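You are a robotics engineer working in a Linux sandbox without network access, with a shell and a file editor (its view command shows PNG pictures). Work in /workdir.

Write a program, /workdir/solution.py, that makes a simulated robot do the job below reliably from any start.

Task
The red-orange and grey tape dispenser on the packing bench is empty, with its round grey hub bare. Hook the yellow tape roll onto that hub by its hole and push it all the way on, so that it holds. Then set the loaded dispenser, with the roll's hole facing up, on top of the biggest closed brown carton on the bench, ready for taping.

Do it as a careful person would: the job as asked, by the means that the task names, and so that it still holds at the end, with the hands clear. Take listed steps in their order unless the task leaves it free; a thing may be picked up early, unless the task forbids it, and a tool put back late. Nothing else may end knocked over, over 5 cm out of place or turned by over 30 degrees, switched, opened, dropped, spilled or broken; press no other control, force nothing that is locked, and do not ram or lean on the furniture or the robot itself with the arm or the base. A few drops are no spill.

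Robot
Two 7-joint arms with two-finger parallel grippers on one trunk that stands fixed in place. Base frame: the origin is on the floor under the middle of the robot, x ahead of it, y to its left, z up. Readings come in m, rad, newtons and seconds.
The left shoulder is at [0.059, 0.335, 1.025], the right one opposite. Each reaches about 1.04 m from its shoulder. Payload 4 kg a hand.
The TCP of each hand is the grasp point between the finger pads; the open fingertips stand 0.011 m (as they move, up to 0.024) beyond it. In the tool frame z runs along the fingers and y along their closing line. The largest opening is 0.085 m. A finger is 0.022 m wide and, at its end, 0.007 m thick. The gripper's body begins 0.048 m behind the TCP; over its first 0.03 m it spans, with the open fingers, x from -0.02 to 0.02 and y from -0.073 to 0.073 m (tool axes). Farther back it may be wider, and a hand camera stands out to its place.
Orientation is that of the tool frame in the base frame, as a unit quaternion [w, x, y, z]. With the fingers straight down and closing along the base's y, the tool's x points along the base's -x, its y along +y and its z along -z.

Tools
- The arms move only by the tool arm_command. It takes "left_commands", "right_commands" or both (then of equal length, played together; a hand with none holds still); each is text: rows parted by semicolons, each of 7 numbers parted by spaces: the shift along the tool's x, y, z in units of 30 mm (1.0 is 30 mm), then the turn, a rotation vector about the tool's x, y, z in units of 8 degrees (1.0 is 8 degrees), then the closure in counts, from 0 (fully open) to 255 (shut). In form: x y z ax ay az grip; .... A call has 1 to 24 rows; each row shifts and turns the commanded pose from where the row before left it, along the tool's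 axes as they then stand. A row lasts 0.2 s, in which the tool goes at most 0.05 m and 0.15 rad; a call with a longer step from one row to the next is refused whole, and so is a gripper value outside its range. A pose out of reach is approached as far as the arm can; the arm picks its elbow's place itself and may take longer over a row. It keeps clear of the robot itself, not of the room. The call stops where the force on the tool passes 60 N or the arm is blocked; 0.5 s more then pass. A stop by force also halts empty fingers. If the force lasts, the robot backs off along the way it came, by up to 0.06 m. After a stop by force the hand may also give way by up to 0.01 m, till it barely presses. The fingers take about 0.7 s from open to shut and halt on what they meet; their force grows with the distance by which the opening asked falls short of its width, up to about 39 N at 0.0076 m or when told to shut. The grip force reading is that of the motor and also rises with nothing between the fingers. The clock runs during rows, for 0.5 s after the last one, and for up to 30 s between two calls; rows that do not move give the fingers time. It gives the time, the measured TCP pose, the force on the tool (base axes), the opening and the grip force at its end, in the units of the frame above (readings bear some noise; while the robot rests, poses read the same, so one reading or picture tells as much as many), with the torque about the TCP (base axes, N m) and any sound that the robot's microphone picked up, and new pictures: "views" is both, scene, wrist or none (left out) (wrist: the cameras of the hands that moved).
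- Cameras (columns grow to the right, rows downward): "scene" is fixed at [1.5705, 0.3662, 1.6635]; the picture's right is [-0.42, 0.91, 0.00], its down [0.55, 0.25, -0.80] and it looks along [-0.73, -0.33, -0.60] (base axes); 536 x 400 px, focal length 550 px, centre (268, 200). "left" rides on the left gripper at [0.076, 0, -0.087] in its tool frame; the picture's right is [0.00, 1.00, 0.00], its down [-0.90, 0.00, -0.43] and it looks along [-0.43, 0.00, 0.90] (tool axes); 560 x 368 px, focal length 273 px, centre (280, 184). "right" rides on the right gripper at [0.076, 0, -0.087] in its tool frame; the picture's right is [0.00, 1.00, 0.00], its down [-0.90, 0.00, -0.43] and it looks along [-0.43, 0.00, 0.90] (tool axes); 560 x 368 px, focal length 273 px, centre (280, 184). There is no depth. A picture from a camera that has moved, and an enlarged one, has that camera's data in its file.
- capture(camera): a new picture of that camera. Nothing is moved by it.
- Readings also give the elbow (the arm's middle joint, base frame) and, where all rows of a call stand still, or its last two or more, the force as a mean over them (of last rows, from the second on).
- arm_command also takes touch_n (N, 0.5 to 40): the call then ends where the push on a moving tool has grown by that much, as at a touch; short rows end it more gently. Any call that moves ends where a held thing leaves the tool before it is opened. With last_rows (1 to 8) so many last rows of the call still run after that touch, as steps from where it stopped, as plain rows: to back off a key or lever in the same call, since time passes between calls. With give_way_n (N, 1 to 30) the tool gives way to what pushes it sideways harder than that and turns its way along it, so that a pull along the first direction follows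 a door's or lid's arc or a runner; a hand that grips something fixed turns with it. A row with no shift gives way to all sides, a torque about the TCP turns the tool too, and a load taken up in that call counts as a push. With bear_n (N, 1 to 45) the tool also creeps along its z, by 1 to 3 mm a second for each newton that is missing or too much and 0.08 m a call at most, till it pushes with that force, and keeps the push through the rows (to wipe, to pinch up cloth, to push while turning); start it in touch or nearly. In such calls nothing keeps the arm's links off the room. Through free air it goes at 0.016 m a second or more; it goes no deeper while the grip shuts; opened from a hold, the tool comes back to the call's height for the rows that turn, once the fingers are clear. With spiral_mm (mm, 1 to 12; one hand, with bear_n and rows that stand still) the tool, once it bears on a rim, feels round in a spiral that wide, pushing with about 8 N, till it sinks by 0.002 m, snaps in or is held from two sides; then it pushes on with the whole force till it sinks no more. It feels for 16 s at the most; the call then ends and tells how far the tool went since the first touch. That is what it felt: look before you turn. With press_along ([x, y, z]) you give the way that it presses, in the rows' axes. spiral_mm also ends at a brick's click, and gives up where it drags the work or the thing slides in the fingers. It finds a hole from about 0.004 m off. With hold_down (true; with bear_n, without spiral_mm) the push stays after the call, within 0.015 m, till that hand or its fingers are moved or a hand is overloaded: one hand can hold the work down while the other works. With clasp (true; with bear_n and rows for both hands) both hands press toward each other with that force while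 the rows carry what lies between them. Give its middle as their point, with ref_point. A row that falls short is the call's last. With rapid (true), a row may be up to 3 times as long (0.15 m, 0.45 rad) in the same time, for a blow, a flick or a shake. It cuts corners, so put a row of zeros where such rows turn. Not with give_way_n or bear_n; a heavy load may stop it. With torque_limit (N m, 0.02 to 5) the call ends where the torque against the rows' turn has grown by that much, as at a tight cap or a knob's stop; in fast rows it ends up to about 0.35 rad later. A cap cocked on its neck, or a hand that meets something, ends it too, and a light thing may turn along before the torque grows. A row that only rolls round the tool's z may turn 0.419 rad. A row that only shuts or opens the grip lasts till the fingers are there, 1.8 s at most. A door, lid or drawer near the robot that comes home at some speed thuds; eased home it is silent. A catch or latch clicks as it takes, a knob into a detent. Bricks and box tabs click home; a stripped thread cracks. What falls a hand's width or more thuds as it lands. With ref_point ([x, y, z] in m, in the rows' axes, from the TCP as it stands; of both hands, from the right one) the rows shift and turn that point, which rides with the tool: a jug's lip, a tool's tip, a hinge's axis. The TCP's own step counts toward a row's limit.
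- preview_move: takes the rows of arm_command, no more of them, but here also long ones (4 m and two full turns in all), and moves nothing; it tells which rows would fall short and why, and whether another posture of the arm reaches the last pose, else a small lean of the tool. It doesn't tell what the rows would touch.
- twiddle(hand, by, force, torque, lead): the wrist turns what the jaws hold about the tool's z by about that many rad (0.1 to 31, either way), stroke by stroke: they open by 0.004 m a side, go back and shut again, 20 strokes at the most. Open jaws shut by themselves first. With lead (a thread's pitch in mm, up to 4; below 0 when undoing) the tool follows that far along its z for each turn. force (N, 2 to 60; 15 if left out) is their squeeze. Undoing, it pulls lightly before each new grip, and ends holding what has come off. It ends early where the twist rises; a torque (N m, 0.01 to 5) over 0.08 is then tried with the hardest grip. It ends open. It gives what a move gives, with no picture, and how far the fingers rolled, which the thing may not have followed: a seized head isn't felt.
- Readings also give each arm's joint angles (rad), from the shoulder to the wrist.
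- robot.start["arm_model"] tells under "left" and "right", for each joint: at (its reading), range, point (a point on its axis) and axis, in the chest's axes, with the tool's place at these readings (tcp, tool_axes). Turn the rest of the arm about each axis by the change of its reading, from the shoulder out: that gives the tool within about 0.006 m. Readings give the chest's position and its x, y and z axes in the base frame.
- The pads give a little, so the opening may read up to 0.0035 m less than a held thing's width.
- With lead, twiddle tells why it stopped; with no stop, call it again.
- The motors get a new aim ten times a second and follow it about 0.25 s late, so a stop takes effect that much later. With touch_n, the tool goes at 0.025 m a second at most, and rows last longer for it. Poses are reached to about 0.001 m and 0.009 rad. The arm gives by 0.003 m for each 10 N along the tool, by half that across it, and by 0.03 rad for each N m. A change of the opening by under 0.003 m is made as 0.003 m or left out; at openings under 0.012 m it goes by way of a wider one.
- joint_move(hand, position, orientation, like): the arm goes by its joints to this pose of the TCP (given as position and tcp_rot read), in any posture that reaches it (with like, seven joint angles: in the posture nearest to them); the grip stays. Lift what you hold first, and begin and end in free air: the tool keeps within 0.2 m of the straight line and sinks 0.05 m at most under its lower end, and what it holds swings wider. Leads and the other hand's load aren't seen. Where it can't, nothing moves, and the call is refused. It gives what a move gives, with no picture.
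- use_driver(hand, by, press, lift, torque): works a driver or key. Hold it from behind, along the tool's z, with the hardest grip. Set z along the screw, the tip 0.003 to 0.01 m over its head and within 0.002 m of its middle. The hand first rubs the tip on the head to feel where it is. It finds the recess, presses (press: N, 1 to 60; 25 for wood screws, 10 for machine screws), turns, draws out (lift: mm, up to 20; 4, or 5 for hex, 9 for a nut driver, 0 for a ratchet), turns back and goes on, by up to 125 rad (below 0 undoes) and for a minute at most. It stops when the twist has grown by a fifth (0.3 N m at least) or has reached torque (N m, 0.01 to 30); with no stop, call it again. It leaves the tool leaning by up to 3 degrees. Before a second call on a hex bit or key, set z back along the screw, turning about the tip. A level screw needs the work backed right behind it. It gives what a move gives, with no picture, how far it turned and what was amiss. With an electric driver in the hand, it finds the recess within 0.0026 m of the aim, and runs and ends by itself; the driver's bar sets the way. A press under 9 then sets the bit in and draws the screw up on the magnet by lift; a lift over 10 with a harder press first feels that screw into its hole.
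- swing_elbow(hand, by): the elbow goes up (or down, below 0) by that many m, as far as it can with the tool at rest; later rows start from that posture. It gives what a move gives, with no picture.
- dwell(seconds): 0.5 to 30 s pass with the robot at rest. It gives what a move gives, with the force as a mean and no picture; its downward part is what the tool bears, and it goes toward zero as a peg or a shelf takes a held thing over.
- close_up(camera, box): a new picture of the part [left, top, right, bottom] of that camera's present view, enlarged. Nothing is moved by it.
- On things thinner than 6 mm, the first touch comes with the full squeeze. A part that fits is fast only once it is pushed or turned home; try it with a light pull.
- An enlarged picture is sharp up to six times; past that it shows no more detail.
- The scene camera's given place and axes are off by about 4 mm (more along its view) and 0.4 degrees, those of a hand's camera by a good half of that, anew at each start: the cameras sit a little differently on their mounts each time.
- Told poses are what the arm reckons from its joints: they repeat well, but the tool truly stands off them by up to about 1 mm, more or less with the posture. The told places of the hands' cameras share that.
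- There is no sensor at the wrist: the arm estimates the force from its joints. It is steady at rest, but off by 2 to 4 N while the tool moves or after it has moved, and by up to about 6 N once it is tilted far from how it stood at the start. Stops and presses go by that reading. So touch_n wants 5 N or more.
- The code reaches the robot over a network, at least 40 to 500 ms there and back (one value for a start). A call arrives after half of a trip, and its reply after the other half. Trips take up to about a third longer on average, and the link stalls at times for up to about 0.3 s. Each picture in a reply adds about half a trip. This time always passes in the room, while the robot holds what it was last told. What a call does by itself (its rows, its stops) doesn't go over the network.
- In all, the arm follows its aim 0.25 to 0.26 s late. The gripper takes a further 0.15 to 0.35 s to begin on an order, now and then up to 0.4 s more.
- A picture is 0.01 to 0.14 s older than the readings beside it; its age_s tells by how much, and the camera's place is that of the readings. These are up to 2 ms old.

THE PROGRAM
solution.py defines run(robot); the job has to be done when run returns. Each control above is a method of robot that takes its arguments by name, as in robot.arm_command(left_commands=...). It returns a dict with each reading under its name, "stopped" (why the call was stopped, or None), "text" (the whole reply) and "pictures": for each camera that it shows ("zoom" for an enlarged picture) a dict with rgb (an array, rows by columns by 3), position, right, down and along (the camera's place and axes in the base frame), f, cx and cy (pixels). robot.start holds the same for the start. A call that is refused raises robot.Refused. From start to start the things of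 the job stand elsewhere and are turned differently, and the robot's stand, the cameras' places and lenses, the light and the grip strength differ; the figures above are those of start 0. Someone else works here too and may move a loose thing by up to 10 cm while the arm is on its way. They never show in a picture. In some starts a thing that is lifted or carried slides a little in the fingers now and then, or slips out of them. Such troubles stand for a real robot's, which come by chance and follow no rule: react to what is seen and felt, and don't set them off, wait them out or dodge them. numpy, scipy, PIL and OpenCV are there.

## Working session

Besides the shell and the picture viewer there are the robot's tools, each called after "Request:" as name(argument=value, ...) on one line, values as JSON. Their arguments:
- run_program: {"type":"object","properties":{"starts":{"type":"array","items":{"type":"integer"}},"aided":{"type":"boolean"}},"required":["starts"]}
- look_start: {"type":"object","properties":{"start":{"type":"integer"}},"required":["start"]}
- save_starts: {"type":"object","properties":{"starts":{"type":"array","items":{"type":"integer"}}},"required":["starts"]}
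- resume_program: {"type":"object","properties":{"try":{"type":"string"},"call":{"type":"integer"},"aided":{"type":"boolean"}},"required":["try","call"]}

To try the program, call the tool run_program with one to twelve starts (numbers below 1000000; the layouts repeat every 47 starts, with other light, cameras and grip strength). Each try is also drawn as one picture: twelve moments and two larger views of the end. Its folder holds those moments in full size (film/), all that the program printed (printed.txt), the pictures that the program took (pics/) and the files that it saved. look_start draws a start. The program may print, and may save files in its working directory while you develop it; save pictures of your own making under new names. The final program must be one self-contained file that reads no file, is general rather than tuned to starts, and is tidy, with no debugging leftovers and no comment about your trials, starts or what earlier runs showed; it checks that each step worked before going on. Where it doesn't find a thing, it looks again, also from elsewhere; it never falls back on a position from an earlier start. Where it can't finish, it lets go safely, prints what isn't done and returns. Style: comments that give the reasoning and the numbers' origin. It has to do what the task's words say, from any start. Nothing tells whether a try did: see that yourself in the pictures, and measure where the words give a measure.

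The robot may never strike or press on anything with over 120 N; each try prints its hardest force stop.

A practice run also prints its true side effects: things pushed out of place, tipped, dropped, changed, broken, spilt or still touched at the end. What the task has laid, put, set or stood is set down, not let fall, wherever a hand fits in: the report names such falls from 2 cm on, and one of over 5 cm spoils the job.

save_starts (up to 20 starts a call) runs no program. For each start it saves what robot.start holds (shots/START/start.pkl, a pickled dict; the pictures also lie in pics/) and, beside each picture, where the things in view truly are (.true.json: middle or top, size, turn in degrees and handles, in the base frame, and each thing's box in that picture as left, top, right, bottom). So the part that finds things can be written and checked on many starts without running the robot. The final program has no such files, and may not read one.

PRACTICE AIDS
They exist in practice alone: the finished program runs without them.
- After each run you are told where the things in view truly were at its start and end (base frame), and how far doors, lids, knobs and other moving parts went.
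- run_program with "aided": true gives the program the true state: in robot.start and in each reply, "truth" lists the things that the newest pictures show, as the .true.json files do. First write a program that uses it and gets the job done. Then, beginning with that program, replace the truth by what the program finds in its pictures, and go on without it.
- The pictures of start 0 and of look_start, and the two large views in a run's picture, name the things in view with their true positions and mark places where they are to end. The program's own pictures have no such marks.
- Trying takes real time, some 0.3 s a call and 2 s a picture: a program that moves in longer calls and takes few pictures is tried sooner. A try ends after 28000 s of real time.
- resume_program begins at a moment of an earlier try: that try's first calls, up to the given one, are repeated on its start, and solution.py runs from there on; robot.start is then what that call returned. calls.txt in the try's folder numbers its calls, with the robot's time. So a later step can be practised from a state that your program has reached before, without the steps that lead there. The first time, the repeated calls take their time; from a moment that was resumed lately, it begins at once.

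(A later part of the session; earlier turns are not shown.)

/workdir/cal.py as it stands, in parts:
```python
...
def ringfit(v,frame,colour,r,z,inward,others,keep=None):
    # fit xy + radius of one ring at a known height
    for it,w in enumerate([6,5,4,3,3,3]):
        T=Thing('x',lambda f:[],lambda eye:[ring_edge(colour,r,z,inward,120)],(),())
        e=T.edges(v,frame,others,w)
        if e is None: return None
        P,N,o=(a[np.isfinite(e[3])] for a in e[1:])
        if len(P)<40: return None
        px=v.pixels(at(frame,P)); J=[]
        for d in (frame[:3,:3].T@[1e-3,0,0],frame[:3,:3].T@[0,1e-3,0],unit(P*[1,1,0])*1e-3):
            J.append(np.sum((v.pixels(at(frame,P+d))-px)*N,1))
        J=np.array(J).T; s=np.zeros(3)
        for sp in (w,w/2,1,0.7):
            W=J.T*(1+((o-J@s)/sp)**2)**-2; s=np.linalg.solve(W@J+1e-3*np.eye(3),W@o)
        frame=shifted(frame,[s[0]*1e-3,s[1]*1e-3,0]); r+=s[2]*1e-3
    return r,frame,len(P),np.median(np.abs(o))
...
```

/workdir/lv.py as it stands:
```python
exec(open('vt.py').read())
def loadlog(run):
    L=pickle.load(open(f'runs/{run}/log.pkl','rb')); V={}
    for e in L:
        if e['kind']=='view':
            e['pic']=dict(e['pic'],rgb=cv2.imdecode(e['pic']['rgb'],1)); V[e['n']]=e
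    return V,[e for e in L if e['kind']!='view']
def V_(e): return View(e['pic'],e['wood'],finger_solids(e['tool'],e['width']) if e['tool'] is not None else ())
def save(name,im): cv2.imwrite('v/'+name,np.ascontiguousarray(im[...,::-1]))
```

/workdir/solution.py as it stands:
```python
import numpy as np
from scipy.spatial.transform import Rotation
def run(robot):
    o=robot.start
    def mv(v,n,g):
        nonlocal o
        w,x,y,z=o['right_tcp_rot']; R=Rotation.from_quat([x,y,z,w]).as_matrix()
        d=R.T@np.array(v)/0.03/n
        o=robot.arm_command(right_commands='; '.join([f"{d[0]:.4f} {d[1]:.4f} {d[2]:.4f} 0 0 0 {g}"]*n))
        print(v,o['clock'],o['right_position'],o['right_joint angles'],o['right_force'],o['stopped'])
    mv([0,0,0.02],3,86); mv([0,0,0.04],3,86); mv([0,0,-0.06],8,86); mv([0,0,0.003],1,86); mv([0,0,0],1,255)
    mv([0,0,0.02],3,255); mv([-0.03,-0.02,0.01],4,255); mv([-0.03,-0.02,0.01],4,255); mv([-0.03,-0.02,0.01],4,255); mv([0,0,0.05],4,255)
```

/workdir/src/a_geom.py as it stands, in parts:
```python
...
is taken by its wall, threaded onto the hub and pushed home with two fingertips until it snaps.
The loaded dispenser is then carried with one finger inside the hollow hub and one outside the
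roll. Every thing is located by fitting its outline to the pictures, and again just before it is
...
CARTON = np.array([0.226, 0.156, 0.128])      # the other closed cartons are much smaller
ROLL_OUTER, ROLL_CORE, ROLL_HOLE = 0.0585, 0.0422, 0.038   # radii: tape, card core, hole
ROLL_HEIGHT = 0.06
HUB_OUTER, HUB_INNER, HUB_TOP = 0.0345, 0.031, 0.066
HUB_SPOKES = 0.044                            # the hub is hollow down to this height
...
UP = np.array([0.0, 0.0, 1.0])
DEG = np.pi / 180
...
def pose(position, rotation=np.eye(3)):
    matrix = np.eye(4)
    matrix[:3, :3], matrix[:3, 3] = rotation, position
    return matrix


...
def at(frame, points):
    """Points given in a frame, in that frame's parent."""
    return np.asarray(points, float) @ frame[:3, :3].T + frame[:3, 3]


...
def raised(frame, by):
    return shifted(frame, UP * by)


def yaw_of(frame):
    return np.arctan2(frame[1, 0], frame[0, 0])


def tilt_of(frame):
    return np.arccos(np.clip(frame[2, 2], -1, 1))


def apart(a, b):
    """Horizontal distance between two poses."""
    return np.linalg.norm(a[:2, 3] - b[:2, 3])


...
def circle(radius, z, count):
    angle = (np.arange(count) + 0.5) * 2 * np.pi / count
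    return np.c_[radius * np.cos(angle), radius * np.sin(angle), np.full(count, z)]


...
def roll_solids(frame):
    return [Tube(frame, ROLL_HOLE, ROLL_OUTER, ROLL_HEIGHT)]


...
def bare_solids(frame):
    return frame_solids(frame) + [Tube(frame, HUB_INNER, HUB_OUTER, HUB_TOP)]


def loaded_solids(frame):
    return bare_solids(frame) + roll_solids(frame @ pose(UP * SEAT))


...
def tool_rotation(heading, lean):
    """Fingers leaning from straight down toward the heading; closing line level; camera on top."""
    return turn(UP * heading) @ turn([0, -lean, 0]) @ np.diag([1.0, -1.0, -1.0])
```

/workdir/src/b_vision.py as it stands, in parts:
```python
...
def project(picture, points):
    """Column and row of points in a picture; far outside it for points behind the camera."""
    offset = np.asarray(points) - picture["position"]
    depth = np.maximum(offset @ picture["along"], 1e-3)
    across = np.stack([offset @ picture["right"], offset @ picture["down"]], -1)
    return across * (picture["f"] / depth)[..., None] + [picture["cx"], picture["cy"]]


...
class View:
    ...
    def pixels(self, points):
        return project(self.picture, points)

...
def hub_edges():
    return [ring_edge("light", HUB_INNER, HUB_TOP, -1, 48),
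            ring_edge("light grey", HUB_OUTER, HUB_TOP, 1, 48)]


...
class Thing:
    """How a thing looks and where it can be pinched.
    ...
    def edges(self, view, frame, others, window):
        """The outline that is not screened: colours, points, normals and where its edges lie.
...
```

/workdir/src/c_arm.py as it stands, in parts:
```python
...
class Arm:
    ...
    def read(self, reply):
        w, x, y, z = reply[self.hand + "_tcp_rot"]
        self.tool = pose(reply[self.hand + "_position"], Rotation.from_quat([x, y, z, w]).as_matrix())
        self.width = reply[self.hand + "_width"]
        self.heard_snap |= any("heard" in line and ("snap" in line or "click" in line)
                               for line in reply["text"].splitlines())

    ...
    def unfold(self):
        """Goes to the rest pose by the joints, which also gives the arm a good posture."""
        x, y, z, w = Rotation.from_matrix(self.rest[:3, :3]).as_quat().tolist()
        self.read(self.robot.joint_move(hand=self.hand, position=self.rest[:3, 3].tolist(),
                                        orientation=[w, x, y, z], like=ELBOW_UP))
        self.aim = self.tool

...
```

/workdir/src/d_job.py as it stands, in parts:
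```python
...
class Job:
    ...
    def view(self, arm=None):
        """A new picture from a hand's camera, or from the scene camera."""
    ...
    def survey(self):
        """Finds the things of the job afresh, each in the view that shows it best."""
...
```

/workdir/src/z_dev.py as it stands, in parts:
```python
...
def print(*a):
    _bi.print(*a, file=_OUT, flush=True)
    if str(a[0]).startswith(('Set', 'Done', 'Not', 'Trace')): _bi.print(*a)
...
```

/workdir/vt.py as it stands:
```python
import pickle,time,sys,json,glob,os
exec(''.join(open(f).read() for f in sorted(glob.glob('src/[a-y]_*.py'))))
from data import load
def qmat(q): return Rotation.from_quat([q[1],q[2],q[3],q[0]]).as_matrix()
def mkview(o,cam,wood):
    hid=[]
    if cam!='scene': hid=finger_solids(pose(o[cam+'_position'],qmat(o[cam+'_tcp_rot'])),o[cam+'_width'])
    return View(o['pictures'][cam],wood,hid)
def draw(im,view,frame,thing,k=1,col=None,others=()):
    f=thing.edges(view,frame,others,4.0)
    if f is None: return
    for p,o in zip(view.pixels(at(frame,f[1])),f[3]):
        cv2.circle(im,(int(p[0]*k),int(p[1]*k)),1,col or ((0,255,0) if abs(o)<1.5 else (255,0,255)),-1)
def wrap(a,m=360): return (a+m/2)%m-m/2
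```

```bash
cd /workdir && sed -i "s/T=Thing('x',lambda f:\[\]/T=Thing('x',lambda f:[Box(np.eye(4),[0,0,0],[.1,.1,.1])]/" cal.py && python3 cal.py
```

```text
start1 8 left  | 40.80 | 37.11 | - | 57.20  H0.180
start1 15 left  hub 31.29 n71 d[-0.2 -1.8] hub 34.38 n68 d[-0.2 -1.3]
start1 19 left  | 40.53 | 37.12 | 38.40 | 56.68  H0.121
start1 27 right  | 41.96 | 38.35 | - | 59.06  H0.186
start13 8 left  | 41.84 | 38.32 | 38.41 | 58.55  H0.174
start13 15 left  hub 32.18 n120 d[ 1.3 -2.6] hub 35.35 n120 d[ 1.4 -2.3] | 41.89 | 38.69 | 38.65 | 59.26  H0.115
start13 24 left  hub 32.12 n113 d[ 1.5 -3. ] hub 35.26 n120 d[ 1.6 -2.7]
start13 31 left  hub 32.15 n113 d[ 0.7 -2.1] hub 35.25 n117 d[ 0.8 -1.8] | 41.77 | 38.46 | 38.27 | 59.03  H0.113
start13 38 left  hub 32.13 n120 d[ 1.  -2.2] hub 35.22 n120 d[ 1.  -1.9] | 41.99 | 38.59 | 38.30 | 59.24  H0.113
start13 49 left  | 41.73 | 38.42 | - | 58.64  H0.184
start19 8 left  | 41.36 | 37.84 | 37.97 | 57.86  H0.179
start19 15 left  hub 31.97 n93 d[ 1.6 -2.6] hub 35.03 n82 d[ 1.6 -2.2]
start19 17 left  | 41.61 | 38.21 | 35.91 | 58.21  H0.119
start19 25 left  | 41.25 | 37.79 | - | 57.68  H0.188
start26 8 left  | 41.95 | 38.39 | 38.44 | 58.36  H0.173
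start26 15 left  hub 32.38 n44 d[63.7 -7.8] hub 33.69 n79 d[62.3 -5.3]
start26 18 left  hub 32.21 n112 d[-1.  -1.8] hub 35.38 n120 d[-1.2 -1.3] | 42.04 | 38.66 | 38.05 | 59.22  H0.114
start26 20 left  | 42.13 | 38.64 | 38.40 | 59.07  H0.114
start26 28 right  | 40.45 | 37.17 | - | 56.59  H0.187
start28 8 left  hub 32.98 n82 d[ 1.  -3.3] hub 36.45 n71 d[ 0.4 -3.8]
start28 46 left  | 42.26 | 38.91 | 38.72 | 59.04  H0.179
start28 53 left  hub 32.65 n111 d[ 2.  -1.7] hub 35.59 n100 d[ 2.  -1.9] | 43.00 | 39.53 | 38.94 | 60.25  H0.119
start28 63 left  | 42.21 | 38.91 | - | 59.30  H0.192
start9 8 left  | 41.46 | 37.98 | 38.18 | 58.10  H0.174
start9 14 left  hub 32.22 n116 d[-2.4 -2.4] hub 35.26 n84 d[-2.3 -2.1] | 41.63 | 38.32 | 37.68 | 58.44  H0.114
start9 16 left  | 41.19 | 37.83 | 37.38 | 57.82  H0.113
start9 24 left  | 41.50 | 38.23 | 38.86 | 58.13  H0.187
```

```bash
cd /workdir && sed -i 's/ROLL_OUTER, ROLL_CORE, ROLL_HOLE = 0.0585, 0.0422, 0.038 /ROLL_OUTER, ROLL_CORE, ROLL_HOLE = 0.0585, 0.0416, 0.0382/; s/HUB_OUTER, HUB_INNER, HUB_TOP = 0.0345, 0.031, 0.066/HUB_OUTER, HUB_INNER, HUB_TOP = 0.0352, 0.0321, 0.066/' src/a_geom.py && cat > t5.py <<'EOF'
exec(open('lv.py').read())
HUB=Thing('hub',bare_solids,lambda eye:hub_edges(),(),())
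for run in sorted(glob.glob('runs/01[12]*')+glob.glob('runs/01[5-9]*')):
    run=run[5:]
    try: V,F=loadlog(run)
    except Exception as x: continue
    hub=None
    for n,e in V.items():
        if e['cam']=='scene' or not e['loads'] or e['loads'][0][0]!='roll' or 'wide tape roll' not in e['truth']: continue
        v=V_(e); T=e['truth']
        f,q=max([ROLL.fit(v,e['loads'][0][1],(),FREE,w) for w in (0.004,0.012)],key=lambda a:a[1])
        er=(at(f,UP*.03)-T['wide tape roll']['centre'])*1000
        out=f"{run[4:]} {n} roll q{q:.2f} {np.round(er,1)} tilt {tilt_of(f)/DEG:.1f}/{T['wide tape roll']['tilt']}"
        d=e['where']['dispenser']
        if apart(d,f)>0.05:
            hub,q=BARE.fit(v,d,roll_solids(f),LEVEL,0.02); kind='beside'; h=hub
            h2,q2=HUB.fit(v,hub,roll_solids(f),[0,1,2],0.004)
        else:
            h,q=HUB.fit(v,hub,roll_solids(f),[0,1],0.005); kind='hole'; h2=None
        if 'dispenser hub' in T:
            eh=(at(h,UP*.033)-T['dispenser hub']['centre'])*1000
            out+=f" {kind} q{q:.2f} {np.round(eh,1)} rel {np.round(eh-er,1)}"
            if h2 is not None: out+=f" hubonly q{q2:.2f} rel {np.round((at(h2,UP*.033)-T['dispenser hub']['centre'])*1000-er,1)}"
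        else: out+=f" {kind} q{q:.2f} shift {np.round((h[:3,3]-hub[:3,3])*1000,1)}"
        print(out)
EOF
python3 t5.py
```

```text
start1 15 roll q1.00 [ 0.4 -1.8 -4.4] tilt 0.9/1 beside q1.00 [-0.5 -4.  -5.4] rel [-0.9 -2.2 -1. ] hubonly q1.00 rel [-0.9 -2.2 -1.1]
start1 19 roll q0.97 [-0.7 -2.  -3.5] tilt 0.4/0 hole q0.00 [-0.5 -4.  -5.4] rel [ 0.2 -2.  -2. ]
start13 15 roll q0.94 [0.7 0.7 0.6] tilt 0.3/0 beside q0.91 [ 1.5 -2.2  0.6] rel [ 0.7 -2.9  0. ] hubonly q0.99 rel [ 0.7 -2.8  0.1]
start13 19 roll q0.99 [ 0.9 -0.8  1.2] tilt 4.9/5 hole q0.72 [0.9 0.5 0.6] rel [-0.   1.3 -0.6]
start13 24 roll q0.99 [ 1.4 -0.2  0.7] tilt 0.5/1 beside q0.96 [ 1.5 -3.1 -0.3] rel [ 0.1 -2.9 -1. ] hubonly q0.98 rel [ 0.3 -2.5 -0.3]
start13 26 roll q1.00 [ 1.5 -0.1  1.8] tilt 1.0/1 hole q0.75 [ 1.5  1.  -0.3] rel [ 0.   1.2 -2.1]
start13 31 roll q1.00 [ 1.5 -0.1  0.4] tilt 0.2/0 beside q0.94 [ 0.8 -1.9  0.2] rel [-0.7 -1.8 -0.1] hubonly q0.96 rel [-0.6 -1.7  0.1]
start13 33 roll q1.00 [ 1.5 -0.6  1.4] tilt 0.9/1 hole q0.74 [0.6 1.4 0.2] rel [-0.9  2.  -1.1]
start13 38 roll q1.00 [1.2 0.1 0.7] tilt 0.1/0 beside q0.97 [ 0.9 -2.2 -0.1] rel [-0.2 -2.2 -0.8] hubonly q1.00 rel [-0.2 -2.  -0.5]
start13 41 roll q0.99 [ 1.3 -0.   0.9] tilt 1.1/1 hole q0.70 [ 0.5  1.5 -0.1] rel [-0.8  1.5 -1. ]
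start19 15 roll q0.97 [ 2.1 -0.3 -0.6] tilt 0.6/1 beside q0.99 [ 1.5 -2.9 -1.2] rel [-0.5 -2.6 -0.6] hubonly q0.99 rel [-0.5 -2.6 -0.6]
start19 17 roll q0.98 [ 2.2 -1.4 -0.4] tilt 0.3/0 hole q0.75 [ 3.6  2.  -1.2] rel [ 1.4  3.4 -0.7]
start26 15 roll q0.96 [-1.   1.1  1.6] tilt 0.8/1 beside q0.00 [61.  -8.5 -7.3] rel [62.  -9.6 -8.9] hubonly q0.21 rel [61.9 -9.7 -9.6]
start26 18 roll q0.97 [-0.7  0.6  1.1] tilt 0.1/0 beside q0.92 [-1.2 -1.9 -0.3] rel [-0.5 -2.5 -1.4] hubonly q0.94 rel [-0.3 -2.  -0.4]
start26 20 roll q0.99 [-1.   0.8  1.2] tilt 0.3/0 hole q0.71 [-0.1  4.7 -0.3] rel [ 0.9  3.9 -1.5]
start28 53 roll q0.96 [ 1.3 -4.5  3.5] tilt 0.3/0 beside q0.99 [ 1.6 -2.9  2.7] rel [ 0.3  1.7 -0.9] hubonly q1.00 rel [ 0.3  1.6 -0.7]
start28 55 roll q0.95 [ 0.6 -5.3  3. ] tilt 1.0/1 hole q0.48 [ 3.3 -5.   2.7] rel [ 2.7  0.3 -0.3]
start9 14 roll q0.99 [-0.6  0.8 -0.1] tilt 0.4/0 beside q0.74 [-2.4 -2.2  0. ] rel [-1.8 -3.   0.2] hubonly q0.78 rel [-1.7 -2.9  0.6]
start9 16 roll q1.00 [-0.8  0.6 -0.7] tilt 0.4/0 hole q0.53 [-0.   1.6  0. ] rel [0.8 1.  0.7]
```

```bash
cd /workdir && python3 - <<'EOF'
exec(open('lv.py').read())
ims=[]
for run,n in (('012_start28',70),('012_start13',56),('012_start26',37),('012_start19',34)):
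    V,F=loadlog(run)
    e=V[n]; v=V_(e); f=[x for x in F if x['n']==n][0]['frame']
    f,q=ROLL.fit(v,raised(f,SEAT),bare_solids(f),LEVEL,0.006); f=raised(f,-SEAT); print(q,f[:3,3],e['truth']['wide tape roll']['centre'])
    K=4
    im=cv2.resize((255*(e['pic']['rgb']/255.)**0.7).astype(np.uint8),None,fx=K,fy=K,interpolation=cv2.INTER_CUBIC)
    for r,z,c in ((HUB_INNER,HUB_TOP,(0,255,0)),(HUB_OUTER,HUB_TOP,(0,255,0)),(ROLL_HOLE,0.0625,(255,0,0)),(ROLL_CORE,0.0625,(255,0,0)),(ROLL_OUTER,0.0625,(255,0,0))):
        for p in v.pixels(at(f,circle(r,z,60))): cv2.circle(im,(int(p[0]*K),int(p[1]*K)),1,c,-1)
    c=(v.pixels(at(f,[0,0,HUB_TOP]))*K).astype(int); c[1]=min(c[1],368*K-260)
    ims.append(im[c[1]-260:c[1]+260,c[0]-310:c[0]+310])
save('a.png',np.vstack([np.hstack(ims[i:i+2]) for i in (0,2)]))
EOF
```

```text
1.0 [0.8884288  0.17327484 0.70276331] [0.887, 0.174, 0.743]
0.9868421052631579 [0.75490925 0.05227133 0.70829367] [0.757, 0.055, 0.743]
1.0 [0.69576968 0.11664091 0.70654267] [0.692, 0.115, 0.743]
0.9867549668874173 [0.91784694 0.00395476 0.70950991] [0.916, 0.005, 0.743]
```

View /workdir/v/a.png

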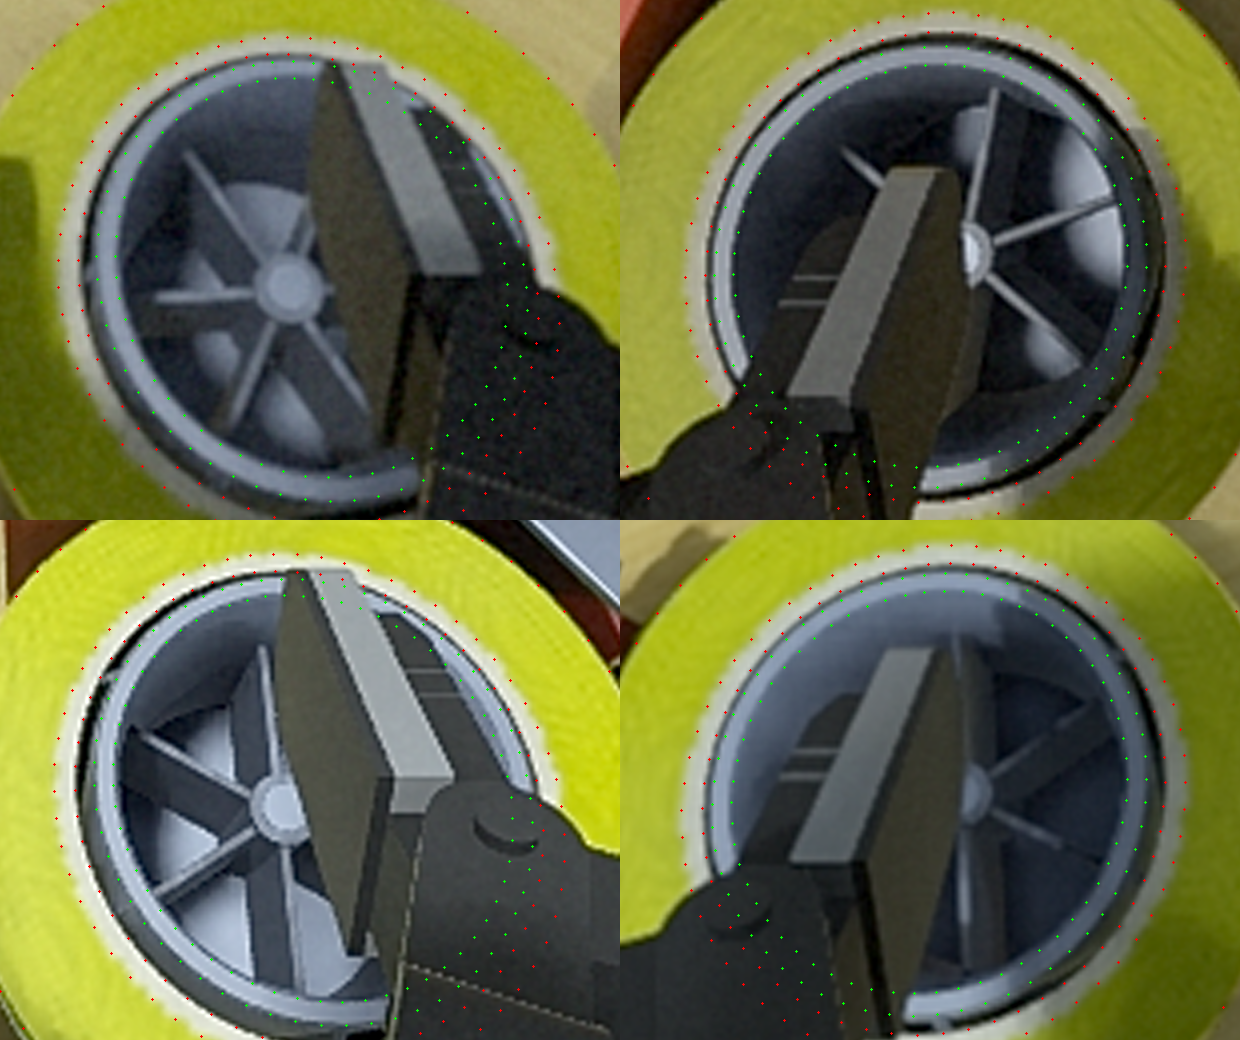

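```bash
cd /workdir && python3 - <<'EOF'
exec(open('lv.py').read())
HUB=Thing('hub',bare_solids,lambda eye:hub_edges(),(),())
ims=[]
for run,n0,n in (('012_start13',24,26),('012_start26',18,20),('012_start19',15,17),('012_start9',14,16)):
    V,F=loadlog(run)
    e=V[n0]; v=V_(e); hub,q=BARE.fit(v,e['where']['dispenser'],roll_solids(e['loads'][0][1]),LEVEL,0.02)
    e=V[n]; v=V_(e); f,q=ROLL.fit(v,e['loads'][0][1],(),FREE,0.012)
    h,q=HUB.fit(v,hub,roll_solids(f),[0,1],0.005)
    K=5
    im=cv2.resize((255*(e['pic']['rgb']/255.)**0.5).astype(np.uint8),None,fx=K,fy=K,interpolation=cv2.INTER_CUBIC)
    for g,c in ((hub,(255,0,0)),(h,(0,255,0))):
        for r in (HUB_INNER,HUB_OUTER):
            for p in v.pixels(at(g,circle(r,HUB_TOP,60))): cv2.circle(im,(int(p[0]*K),int(p[1]*K)),1,c,-1)
    c=(v.pixels(at(h,[0,0,HUB_TOP]))*K).astype(int); c[1]=min(c[1],368*K-260)
    ims.append(im[c[1]-260:c[1]+260,c[0]-310:c[0]+310])
save('a.png',np.vstack([np.hstack(ims[i:i+2]) for i in (0,2)]))
EOF
```

```text
(no output)
```

View /workdir/v/a.png

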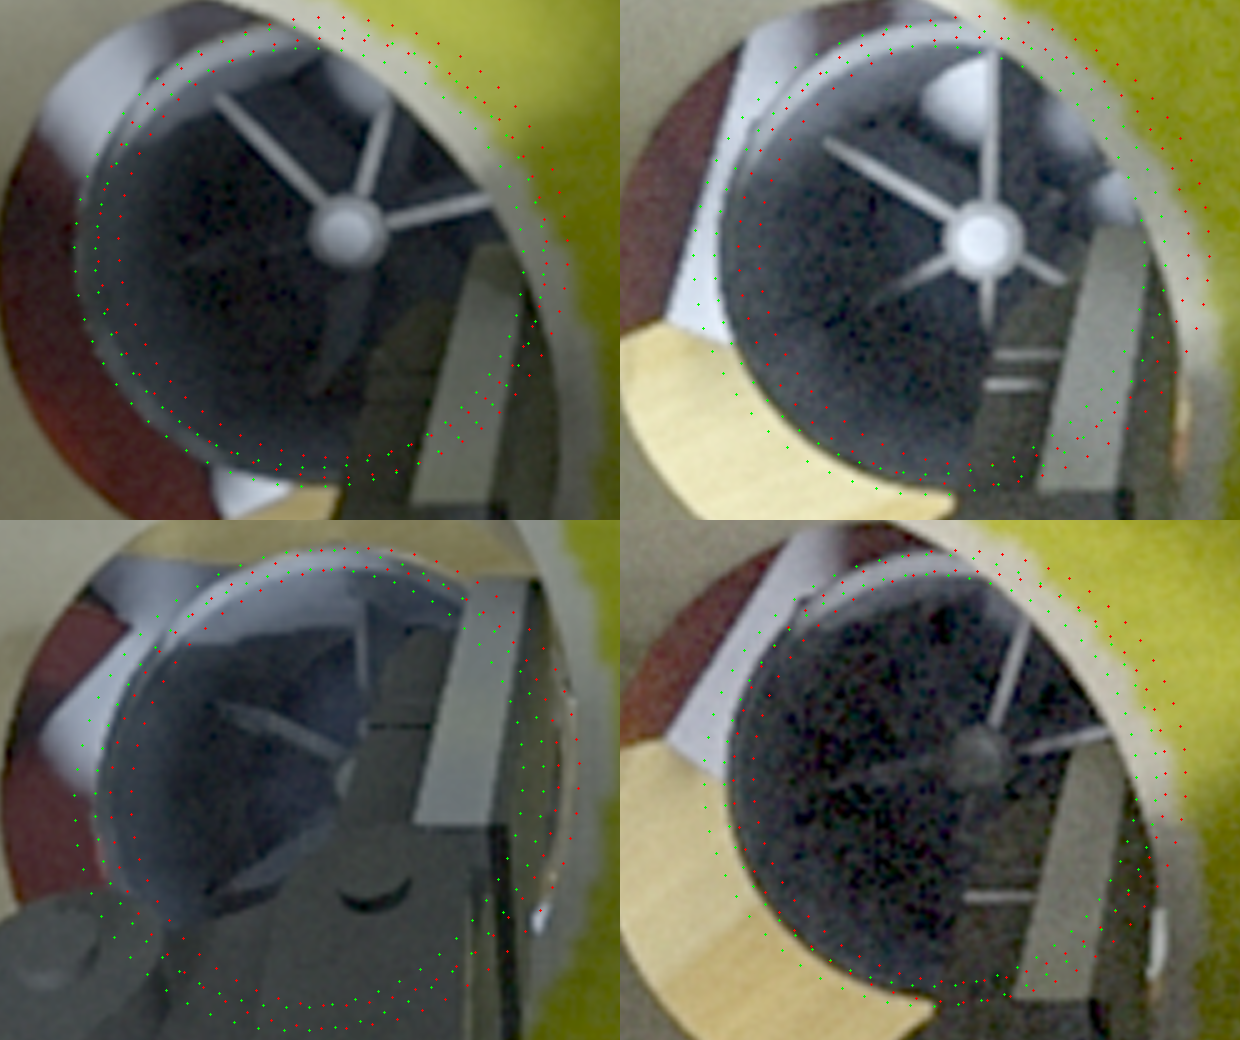

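```bash
cd /workdir && cat src/[a-y]_*.py src/z_dev.py > solution.py && cat >> solution.py <<'EOF'

def _run(robot):
    job=Job(robot); arm=job.arms[0]
    for a in job.arms: a.unfold()
    job.survey()
    c=job.where[BARE][:3,3]
    R=tool_rotation(0,25*DEG)
    for z,s in ((0.86,1.0),(0.92,1.0)):
        for dx,dy in ((0,0),(0,0.06),(0,0.12),(-0.05,0.1),(-0.05,0.0),(-0.05,-0.1),(0,-0.12),(0,-0.06),(0.03,0)):
            arm.go(pose([c[0]-0.05+dx,c[1]+dy,z],R)); robot.dwell(seconds=0.5)
            job.view(arm)
EOF
```

```text
(no output)
```

Request:
run_program(starts=[13,9], aided=true)

```text
start 13: the program ran to its end; ended at 87 s after 59 calls; force stops 0; side effects: none; picture: runs/015_start13/film.png
truly, at the start (base frame, m): dispenser hub middle [0.756, 0.057, 0.743], turned to -0.0 degrees (shut 0.0, open 360.0); tape dispenser middle [0.765, 0.076, 0.749], turned 7.0 degrees; big carton middle [0.873, -0.285, 0.775], turned 36.0 degrees; wide tape roll middle [0.67, 0.23, 0.74], turned -90.0 degrees
truly, at the end (base frame, m): dispenser hub middle [0.756, 0.057, 0.743], turned to -0.0 degrees (shut 0.0, open 360.0); tape dispenser middle [0.765, 0.076, 0.749], turned 7.0 degrees; big carton middle [0.873, -0.285, 0.775], turned 36.0 degrees; wide tape roll middle [0.67, 0.23, 0.74], turned -90.0 degrees; packing carton right flap middle [0.93, 0.33, 0.866], turned to 5.0 degrees (shut -90.0, open 60.0); packing carton middle [0.93, 0.415, 0.773], turned -90.0 degrees; paper strip middle [1.065, -0.167, 0.711], its own corners [[1.045, -0.163, 0.71], [1.082, -0.177, 0.71], [1.085, -0.172, 0.71], [1.048, -0.157, 0.71]], 100% lying open
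truly, parts that move: dispenser hub turns from 0 (shut) to 360 (open) degrees: -0 at the start, -0 to -0 on the way, -0 at the end; packing carton front flap turns from -90 (shut) to 60 (open) degrees: 6 at the start, 6 to 6 on the way, 6 at the end; packing carton right flap turns from -90 (shut) to 60 (open) degrees: 5 at the start, 5 to 5 on the way, 5 at the end; packing carton left flap turns from -90 (shut) to 60 (open) degrees: 7 at the start, 7 to 7 on the way, 7 at the end

start 9: the program ran to its end; ended at 71 s after 59 calls; force stops 0; side effects: none; picture: runs/015_start9/film.png
truly, at the start (base frame, m): dispenser hub middle [0.591, -0.134, 0.743], turned to -0.0 degrees (shut 0.0, open 360.0); tape dispenser middle [0.612, -0.14, 0.749], turned -72.0 degrees; big carton middle [0.96, -0.183, 0.775], turned -78.0 degrees
truly, at the end (base frame, m): dispenser hub middle [0.591, -0.134, 0.743], turned to -0.0 degrees (shut 0.0, open 360.0); tape dispenser middle [0.612, -0.14, 0.749], turned -72.0 degrees; big carton middle [0.96, -0.183, 0.775], turned -78.0 degrees
truly, parts that move: dispenser hub turns from 0 (shut) to 360 (open) degrees: -0 at the start, -0 to -0 on the way, -0 at the end; packing carton front flap turns from -90 (shut) to 60 (open) degrees: 6 at the start, 6 to 6 on the way, 6 at the end
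```

```bash
cd /workdir && cat > t6.py <<'EOF'
exec(open('lv.py').read())
HUB=Thing('hub',bare_solids,lambda eye:hub_edges(),(),())
from scipy.optimize import least_squares
for run in ('015_start13','015_start9'):
    V,F=loadlog(run); obs=[]
    for n,e in V.items():
        if n<6 or 'dispenser hub' not in e['truth']: continue
        v=V_(e); T=np.array(e['truth']['dispenser hub']['centre'])
        d=e['where']['dispenser']
        f,q=BARE.fit(v,d,(),LEVEL,0.02); f,q=HUB.fit(v,f,(),[0,1,2],0.003)
        r=HUB.edges(v,f,(),3.0)
        if r is None or q<0.7: print(n,'skip',q); continue
        px=v.pixels(at(f,UP*HUB_TOP))
        print(n,f"q{q:.2f} px{np.round(px)} eye-hub {np.round(v.eye-T-[0,0,.033],3)} err {np.round((at(f,UP*.033)-T)*1000,1)} n{np.isfinite(r[3]).sum()}")
        ok=np.isfinite(r[3])&(np.abs(r[3])<1.5)
        P=v.pixels(at(f,r[1][ok]))+r[2][ok]*r[3][ok,None]
        obs.append((v.picture,P,r[0][ok]=='light'))
    def res(p,k=True):
        out=[]
        for pic,P,inner in obs:
            u=(P-[pic['cx'],pic['cy']])/(pic['f']*(1+p[6])); u=u*(1+p[5]*np.sum(u*u,1))[:,None]
            ray=u[:,:1]*pic['right']+u[:,1:]*pic['down']+pic['along']; eye=np.array(pic['position'])
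            X=eye+ray*((p[2]-eye[2])/ray[:,2])[:,None]
            out.append((np.hypot(X[:,0]-p[0],X[:,1]-p[1])-np.where(inner,p[3],p[4]))*1000)
        return np.concatenate(out)
    for free in (5,6,7):
        s=least_squares(lambda p:res(np.r_[p,np.zeros(7-free)]),[T[0],T[1],.776,.032,.035,0,0][:free],loss='soft_l1',f_scale=0.3)
        print(free,np.round(s.x,4),'rms',np.sqrt(np.mean(s.fun**2)).round(3),T)
EOF
python3 t6.py
```

```text
8 q0.80 px[273. 153.] eye-hub [-0.019 -0.005  0.197] err [ 1.5 -0.1  2.1] n79
11 q0.88 px[358. 152.] eye-hub [-0.02   0.055  0.197] err [ 1.9 -1.1  0.9] n92
14 q0.99 px[443. 152.] eye-hub [-0.02   0.115  0.197] err [ 2.3 -2.   0.9] n96
17 q0.98 px[415.  80.] eye-hub [-0.07   0.095  0.197] err [ 3.2 -1.5  1. ] n96
20 q1.00 px[273.  82.] eye-hub [-0.07  -0.004  0.197] err [2.2 0.5 1.6] n96
23 q1.00 px[130.  83.] eye-hub [-0.07  -0.104  0.198] err [1.5 1.8 2.5] n96
26 q0.95 px[103. 154.] eye-hub [-0.019 -0.124  0.197] err [0.7 1.6 2.5] n92
29 q0.83 px[188. 154.] eye-hub [-0.019 -0.064  0.197] err [1.1 1.1 2.2] n81
32 q0.80 px[274. 196.] eye-hub [ 0.011 -0.004  0.197] err [ 1.  -0.4  2. ] n82
35 skip 0.5833333333333334
38 q0.81 px[340. 159.] eye-hub [-0.02   0.056  0.257] err [ 1.8 -1.   0.1] n88
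41 q0.95 px[405. 159.] eye-hub [-0.02   0.116  0.256] err [ 2.4 -2.  -0.8] n95
44 q0.95 px[383. 105.] eye-hub [-0.07   0.096  0.256] err [ 2.9 -1.2 -0.6] n94
47 q0.88 px[275. 106.] eye-hub [-0.07  -0.003  0.257] err [1.9 0.6 0.3] n86
50 q0.97 px[168. 107.] eye-hub [-0.069 -0.103  0.258] err [1.4 1.9 1.3] n94
53 q0.86 px[145. 162.] eye-hub [-0.018 -0.124  0.258] err [0.5 2.4 1. ] n83
56 q0.79 px[210. 161.] eye-hub [-0.019 -0.064  0.258] err [1.2 1.1 1.2] n77
59 q0.71 px[276. 192.] eye-hub [ 0.01  -0.004  0.258] err [ 0.9 -0.2  0.5] n80
5 [0.7571 0.0573 0.7808 0.0315 0.0347] rms 0.499 [0.756 0.057 0.743]
6 [7.571e-01 5.730e-02 7.808e-01 3.150e-02 3.470e-02 3.000e-04] rms 0.499 [0.756 0.057 0.743]
7 [ 0.7571  0.0573  0.782   0.0315  0.0347  0.0013 -0.0052] rms 0.497 [0.756 0.057 0.743]
8 q0.83 px[292. 162.] eye-hub [-0.014  0.008  0.195] err [-0.2 -1.   0.8] n80
11 q0.88 px[376. 161.] eye-hub [-0.014  0.067  0.196] err [-0.1 -2.3  0.9] n85
14 q0.97 px[462. 161.] eye-hub [-0.015  0.126  0.195] err [-0.2 -2.9  1.5] n93
17 q0.99 px[434.  90.] eye-hub [-0.064  0.106  0.195] err [ 0.6 -2.3  1.4] n96
20 q0.90 px[292.  91.] eye-hub [-0.063  0.007  0.196] err [ 0.5 -1.3  0.5] n89
23 q1.00 px[150.  90.] eye-hub [-0.063 -0.092  0.195] err [ 0.6  0.6 -0.4] n96
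26 q0.98 px[122. 162.] eye-hub [-0.013 -0.113  0.195] err [-0.4  0.8 -0.8] n94
29 q0.89 px[204. 162.] eye-hub [-0.013 -0.054  0.195] err [-0.4 -0.3 -0.1] n87
32 skip 0.59375
35 skip 0.6979166666666666
38 q0.88 px[353. 167.] eye-hub [-0.013  0.066  0.255] err [-0.3 -2.3  0.3] n86
41 q0.92 px[418. 167.] eye-hub [-0.014  0.126  0.255] err [-0.4 -3.3  0.3] n89
44 q0.99 px[398. 112.] eye-hub [-0.064  0.106  0.255] err [ 0.5 -3.   0.4] n95
47 q0.83 px[290. 112.] eye-hub [-0.064  0.007  0.256] err [ 0.5 -1.4 -0.5] n85
50 q0.94 px[182. 111.] eye-hub [-0.064 -0.092  0.255] err [ 0.5  0.3 -1.7] n91
53 q0.90 px[160. 166.] eye-hub [-0.013 -0.112  0.255] err [-0.5  0.8 -2.3] n89
56 q0.84 px[223. 166.] eye-hub [-0.014 -0.054  0.255] err [-0.4 -0.4 -1.4] n83
59 q0.74 px[288. 199.] eye-hub [0.016 0.006 0.255] err [-1.  -1.7 -0.4] n75
5 [ 0.5905 -0.1354  0.7795  0.0316  0.0347] rms 0.342 [ 0.591 -0.134  0.743]
6 [ 0.5905 -0.1354  0.7794  0.0316  0.0346 -0.0013] rms 0.342 [ 0.591 -0.134  0.743]
7 [ 0.5905 -0.1354  0.7792  0.0316  0.0346 -0.0016  0.0011] rms 0.343 [ 0.591 -0.134  0.743]
```

```bash
cd /workdir && sed -i 's/HUB_OUTER, HUB_INNER, HUB_TOP = 0.0352, 0.0321, 0.066/HUB_OUTER, HUB_INNER, HUB_TOP = 0.0346, 0.0316, 0.0685/' src/a_geom.py && sed -i "s/runs\/01\[5-9\]\*/runs\/01[6-9]*/" t5.py && python3 t5.py | grep beside | sed 's/hubonly.*//' ; cat > t7.py <<'EOF'
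exec(open('lv.py').read())
for run in sorted(glob.glob('runs/01[12]*')):
    run=run[5:]
    try: V,F=loadlog(run)
    except Exception as x: continue
    for n,e in V.items():
        if e['cam']=='scene' or not e['loads'] or e['loads'][0][0]!='loaded dispenser': continue
        v=V_(e); T=e['truth']['big carton']; c=e['where']['big carton']
        f,q=BIG_CARTON.fit(v,c,loaded_solids(e['loads'][0][1]),SLIDING,0.025)
        r=BIG_CARTON.edges(v,f,loaded_solids(e['loads'][0][1]),4.0)
        print(run,n,f"q{q:.2f} before",np.round((c[:2,3]-T['centre'][:2])*1000),'after',np.round((f[:2,3]-T['centre'][:2])*1000),round(wrap(yaw_of(f)/DEG-T['yaw'],180)),None if r is None else (~np.isinf(r[3])).sum())
EOF
python3 t7.py; cat t1.py | head -40
```

```text
start1 15 roll q1.00 [ 0.4 -1.8 -4.4] tilt 0.9/1 beside q0.92 [-0.3 -2.5 -4.4] rel [-0.7 -0.7  0. ] 
start13 15 roll q0.94 [0.7 0.7 0.6] tilt 0.3/0 beside q0.88 [ 1.9 -0.9  1.6] rel [ 1.1 -1.6  1. ] 
start13 24 roll q0.99 [ 1.4 -0.2  0.7] tilt 0.5/1 beside q0.85 [ 2.3 -1.5  1.1] rel [ 0.9 -1.4  0.5] 
start13 31 roll q1.00 [ 1.5 -0.1  0.4] tilt 0.2/0 beside q0.85 [ 1.5 -0.6  1.1] rel [ 0.  -0.6  0.8] 
start13 38 roll q1.00 [1.2 0.1 0.7] tilt 0.1/0 beside q0.89 [ 1.6 -0.8  0.9] rel [ 0.4 -0.9  0.2] 
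start19 15 roll q0.97 [ 2.1 -0.3 -0.6] tilt 0.6/1 beside q0.99 [ 1.8 -1.5 -0.2] rel [-0.2 -1.1  0.5] 
start26 15 roll q0.96 [-1.   1.1  1.6] tilt 0.8/1 beside q0.00 [61.6 -7.2 -6.7] rel [62.6 -8.3 -8.2] 
start26 18 roll q0.97 [-0.7  0.6  1.1] tilt 0.1/0 beside q0.90 [-1.5 -1.8 -1.8] rel [-0.9 -2.4 -2.9] 
start28 53 roll q0.96 [ 1.3 -4.5  3.5] tilt 0.3/0 beside q0.90 [ 1.1 -3.7  2.5] rel [-0.2  0.8 -1. ] 
start9 14 roll q0.99 [-0.6  0.8 -0.1] tilt 0.4/0 beside q0.74 [-2.3 -1.7 -0.6] rel [-1.7 -2.5 -0.5] 
012_start1 45 q1.00 before [-5.  4.] after [ 4. -5.] 0 31
012_start13 63 q0.00 before [ 3. 19.] after [ 3. 19.] 0 None
012_start19 41 q0.00 before [3. 6.] after [3. 6.] 0 None
012_start26 44 q0.00 before [ 1. -7.] after [ 1. -7.] -1 None
012_start9 38 q0.00 before [-2.  9.] after [-2.  9.] -1 None
exec(open('vt.py').read())
for i in range(int(sys.argv[1]),47,2):
    s,T=load(i); out=f'{i:2d}'; t0=time.time()
    for cam in ['scene','left','right']:
        v=mkview(s,cam,wood_colour(s['pictures'][cam])); out+=' ||'
        for th,n,m in [(ROLL,'wide tape roll',0),(BARE,'dispenser hub',360),(BIG_CARTON,'big carton',180)]:
            F,q=th.find(v,BENCH)
            if F is None: out+='|      -      '; continue
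            e=np.linalg.norm(F[:2,3]-T[n]['centre'][:2])*1000 if n in T else -1
            y=wrap(yaw_of(F)/DEG-T['tape dispenser' if m==360 else n]['yaw'],m) if m else 0
            out+=f'|{e:4.0f}{y:4.0f} {q:.2f}'
        F,q=LOADED.find(v,BENCH); out+=f'|{q:.2f}'
    print(out,f'{time.time()-t0:.1f}s')
```

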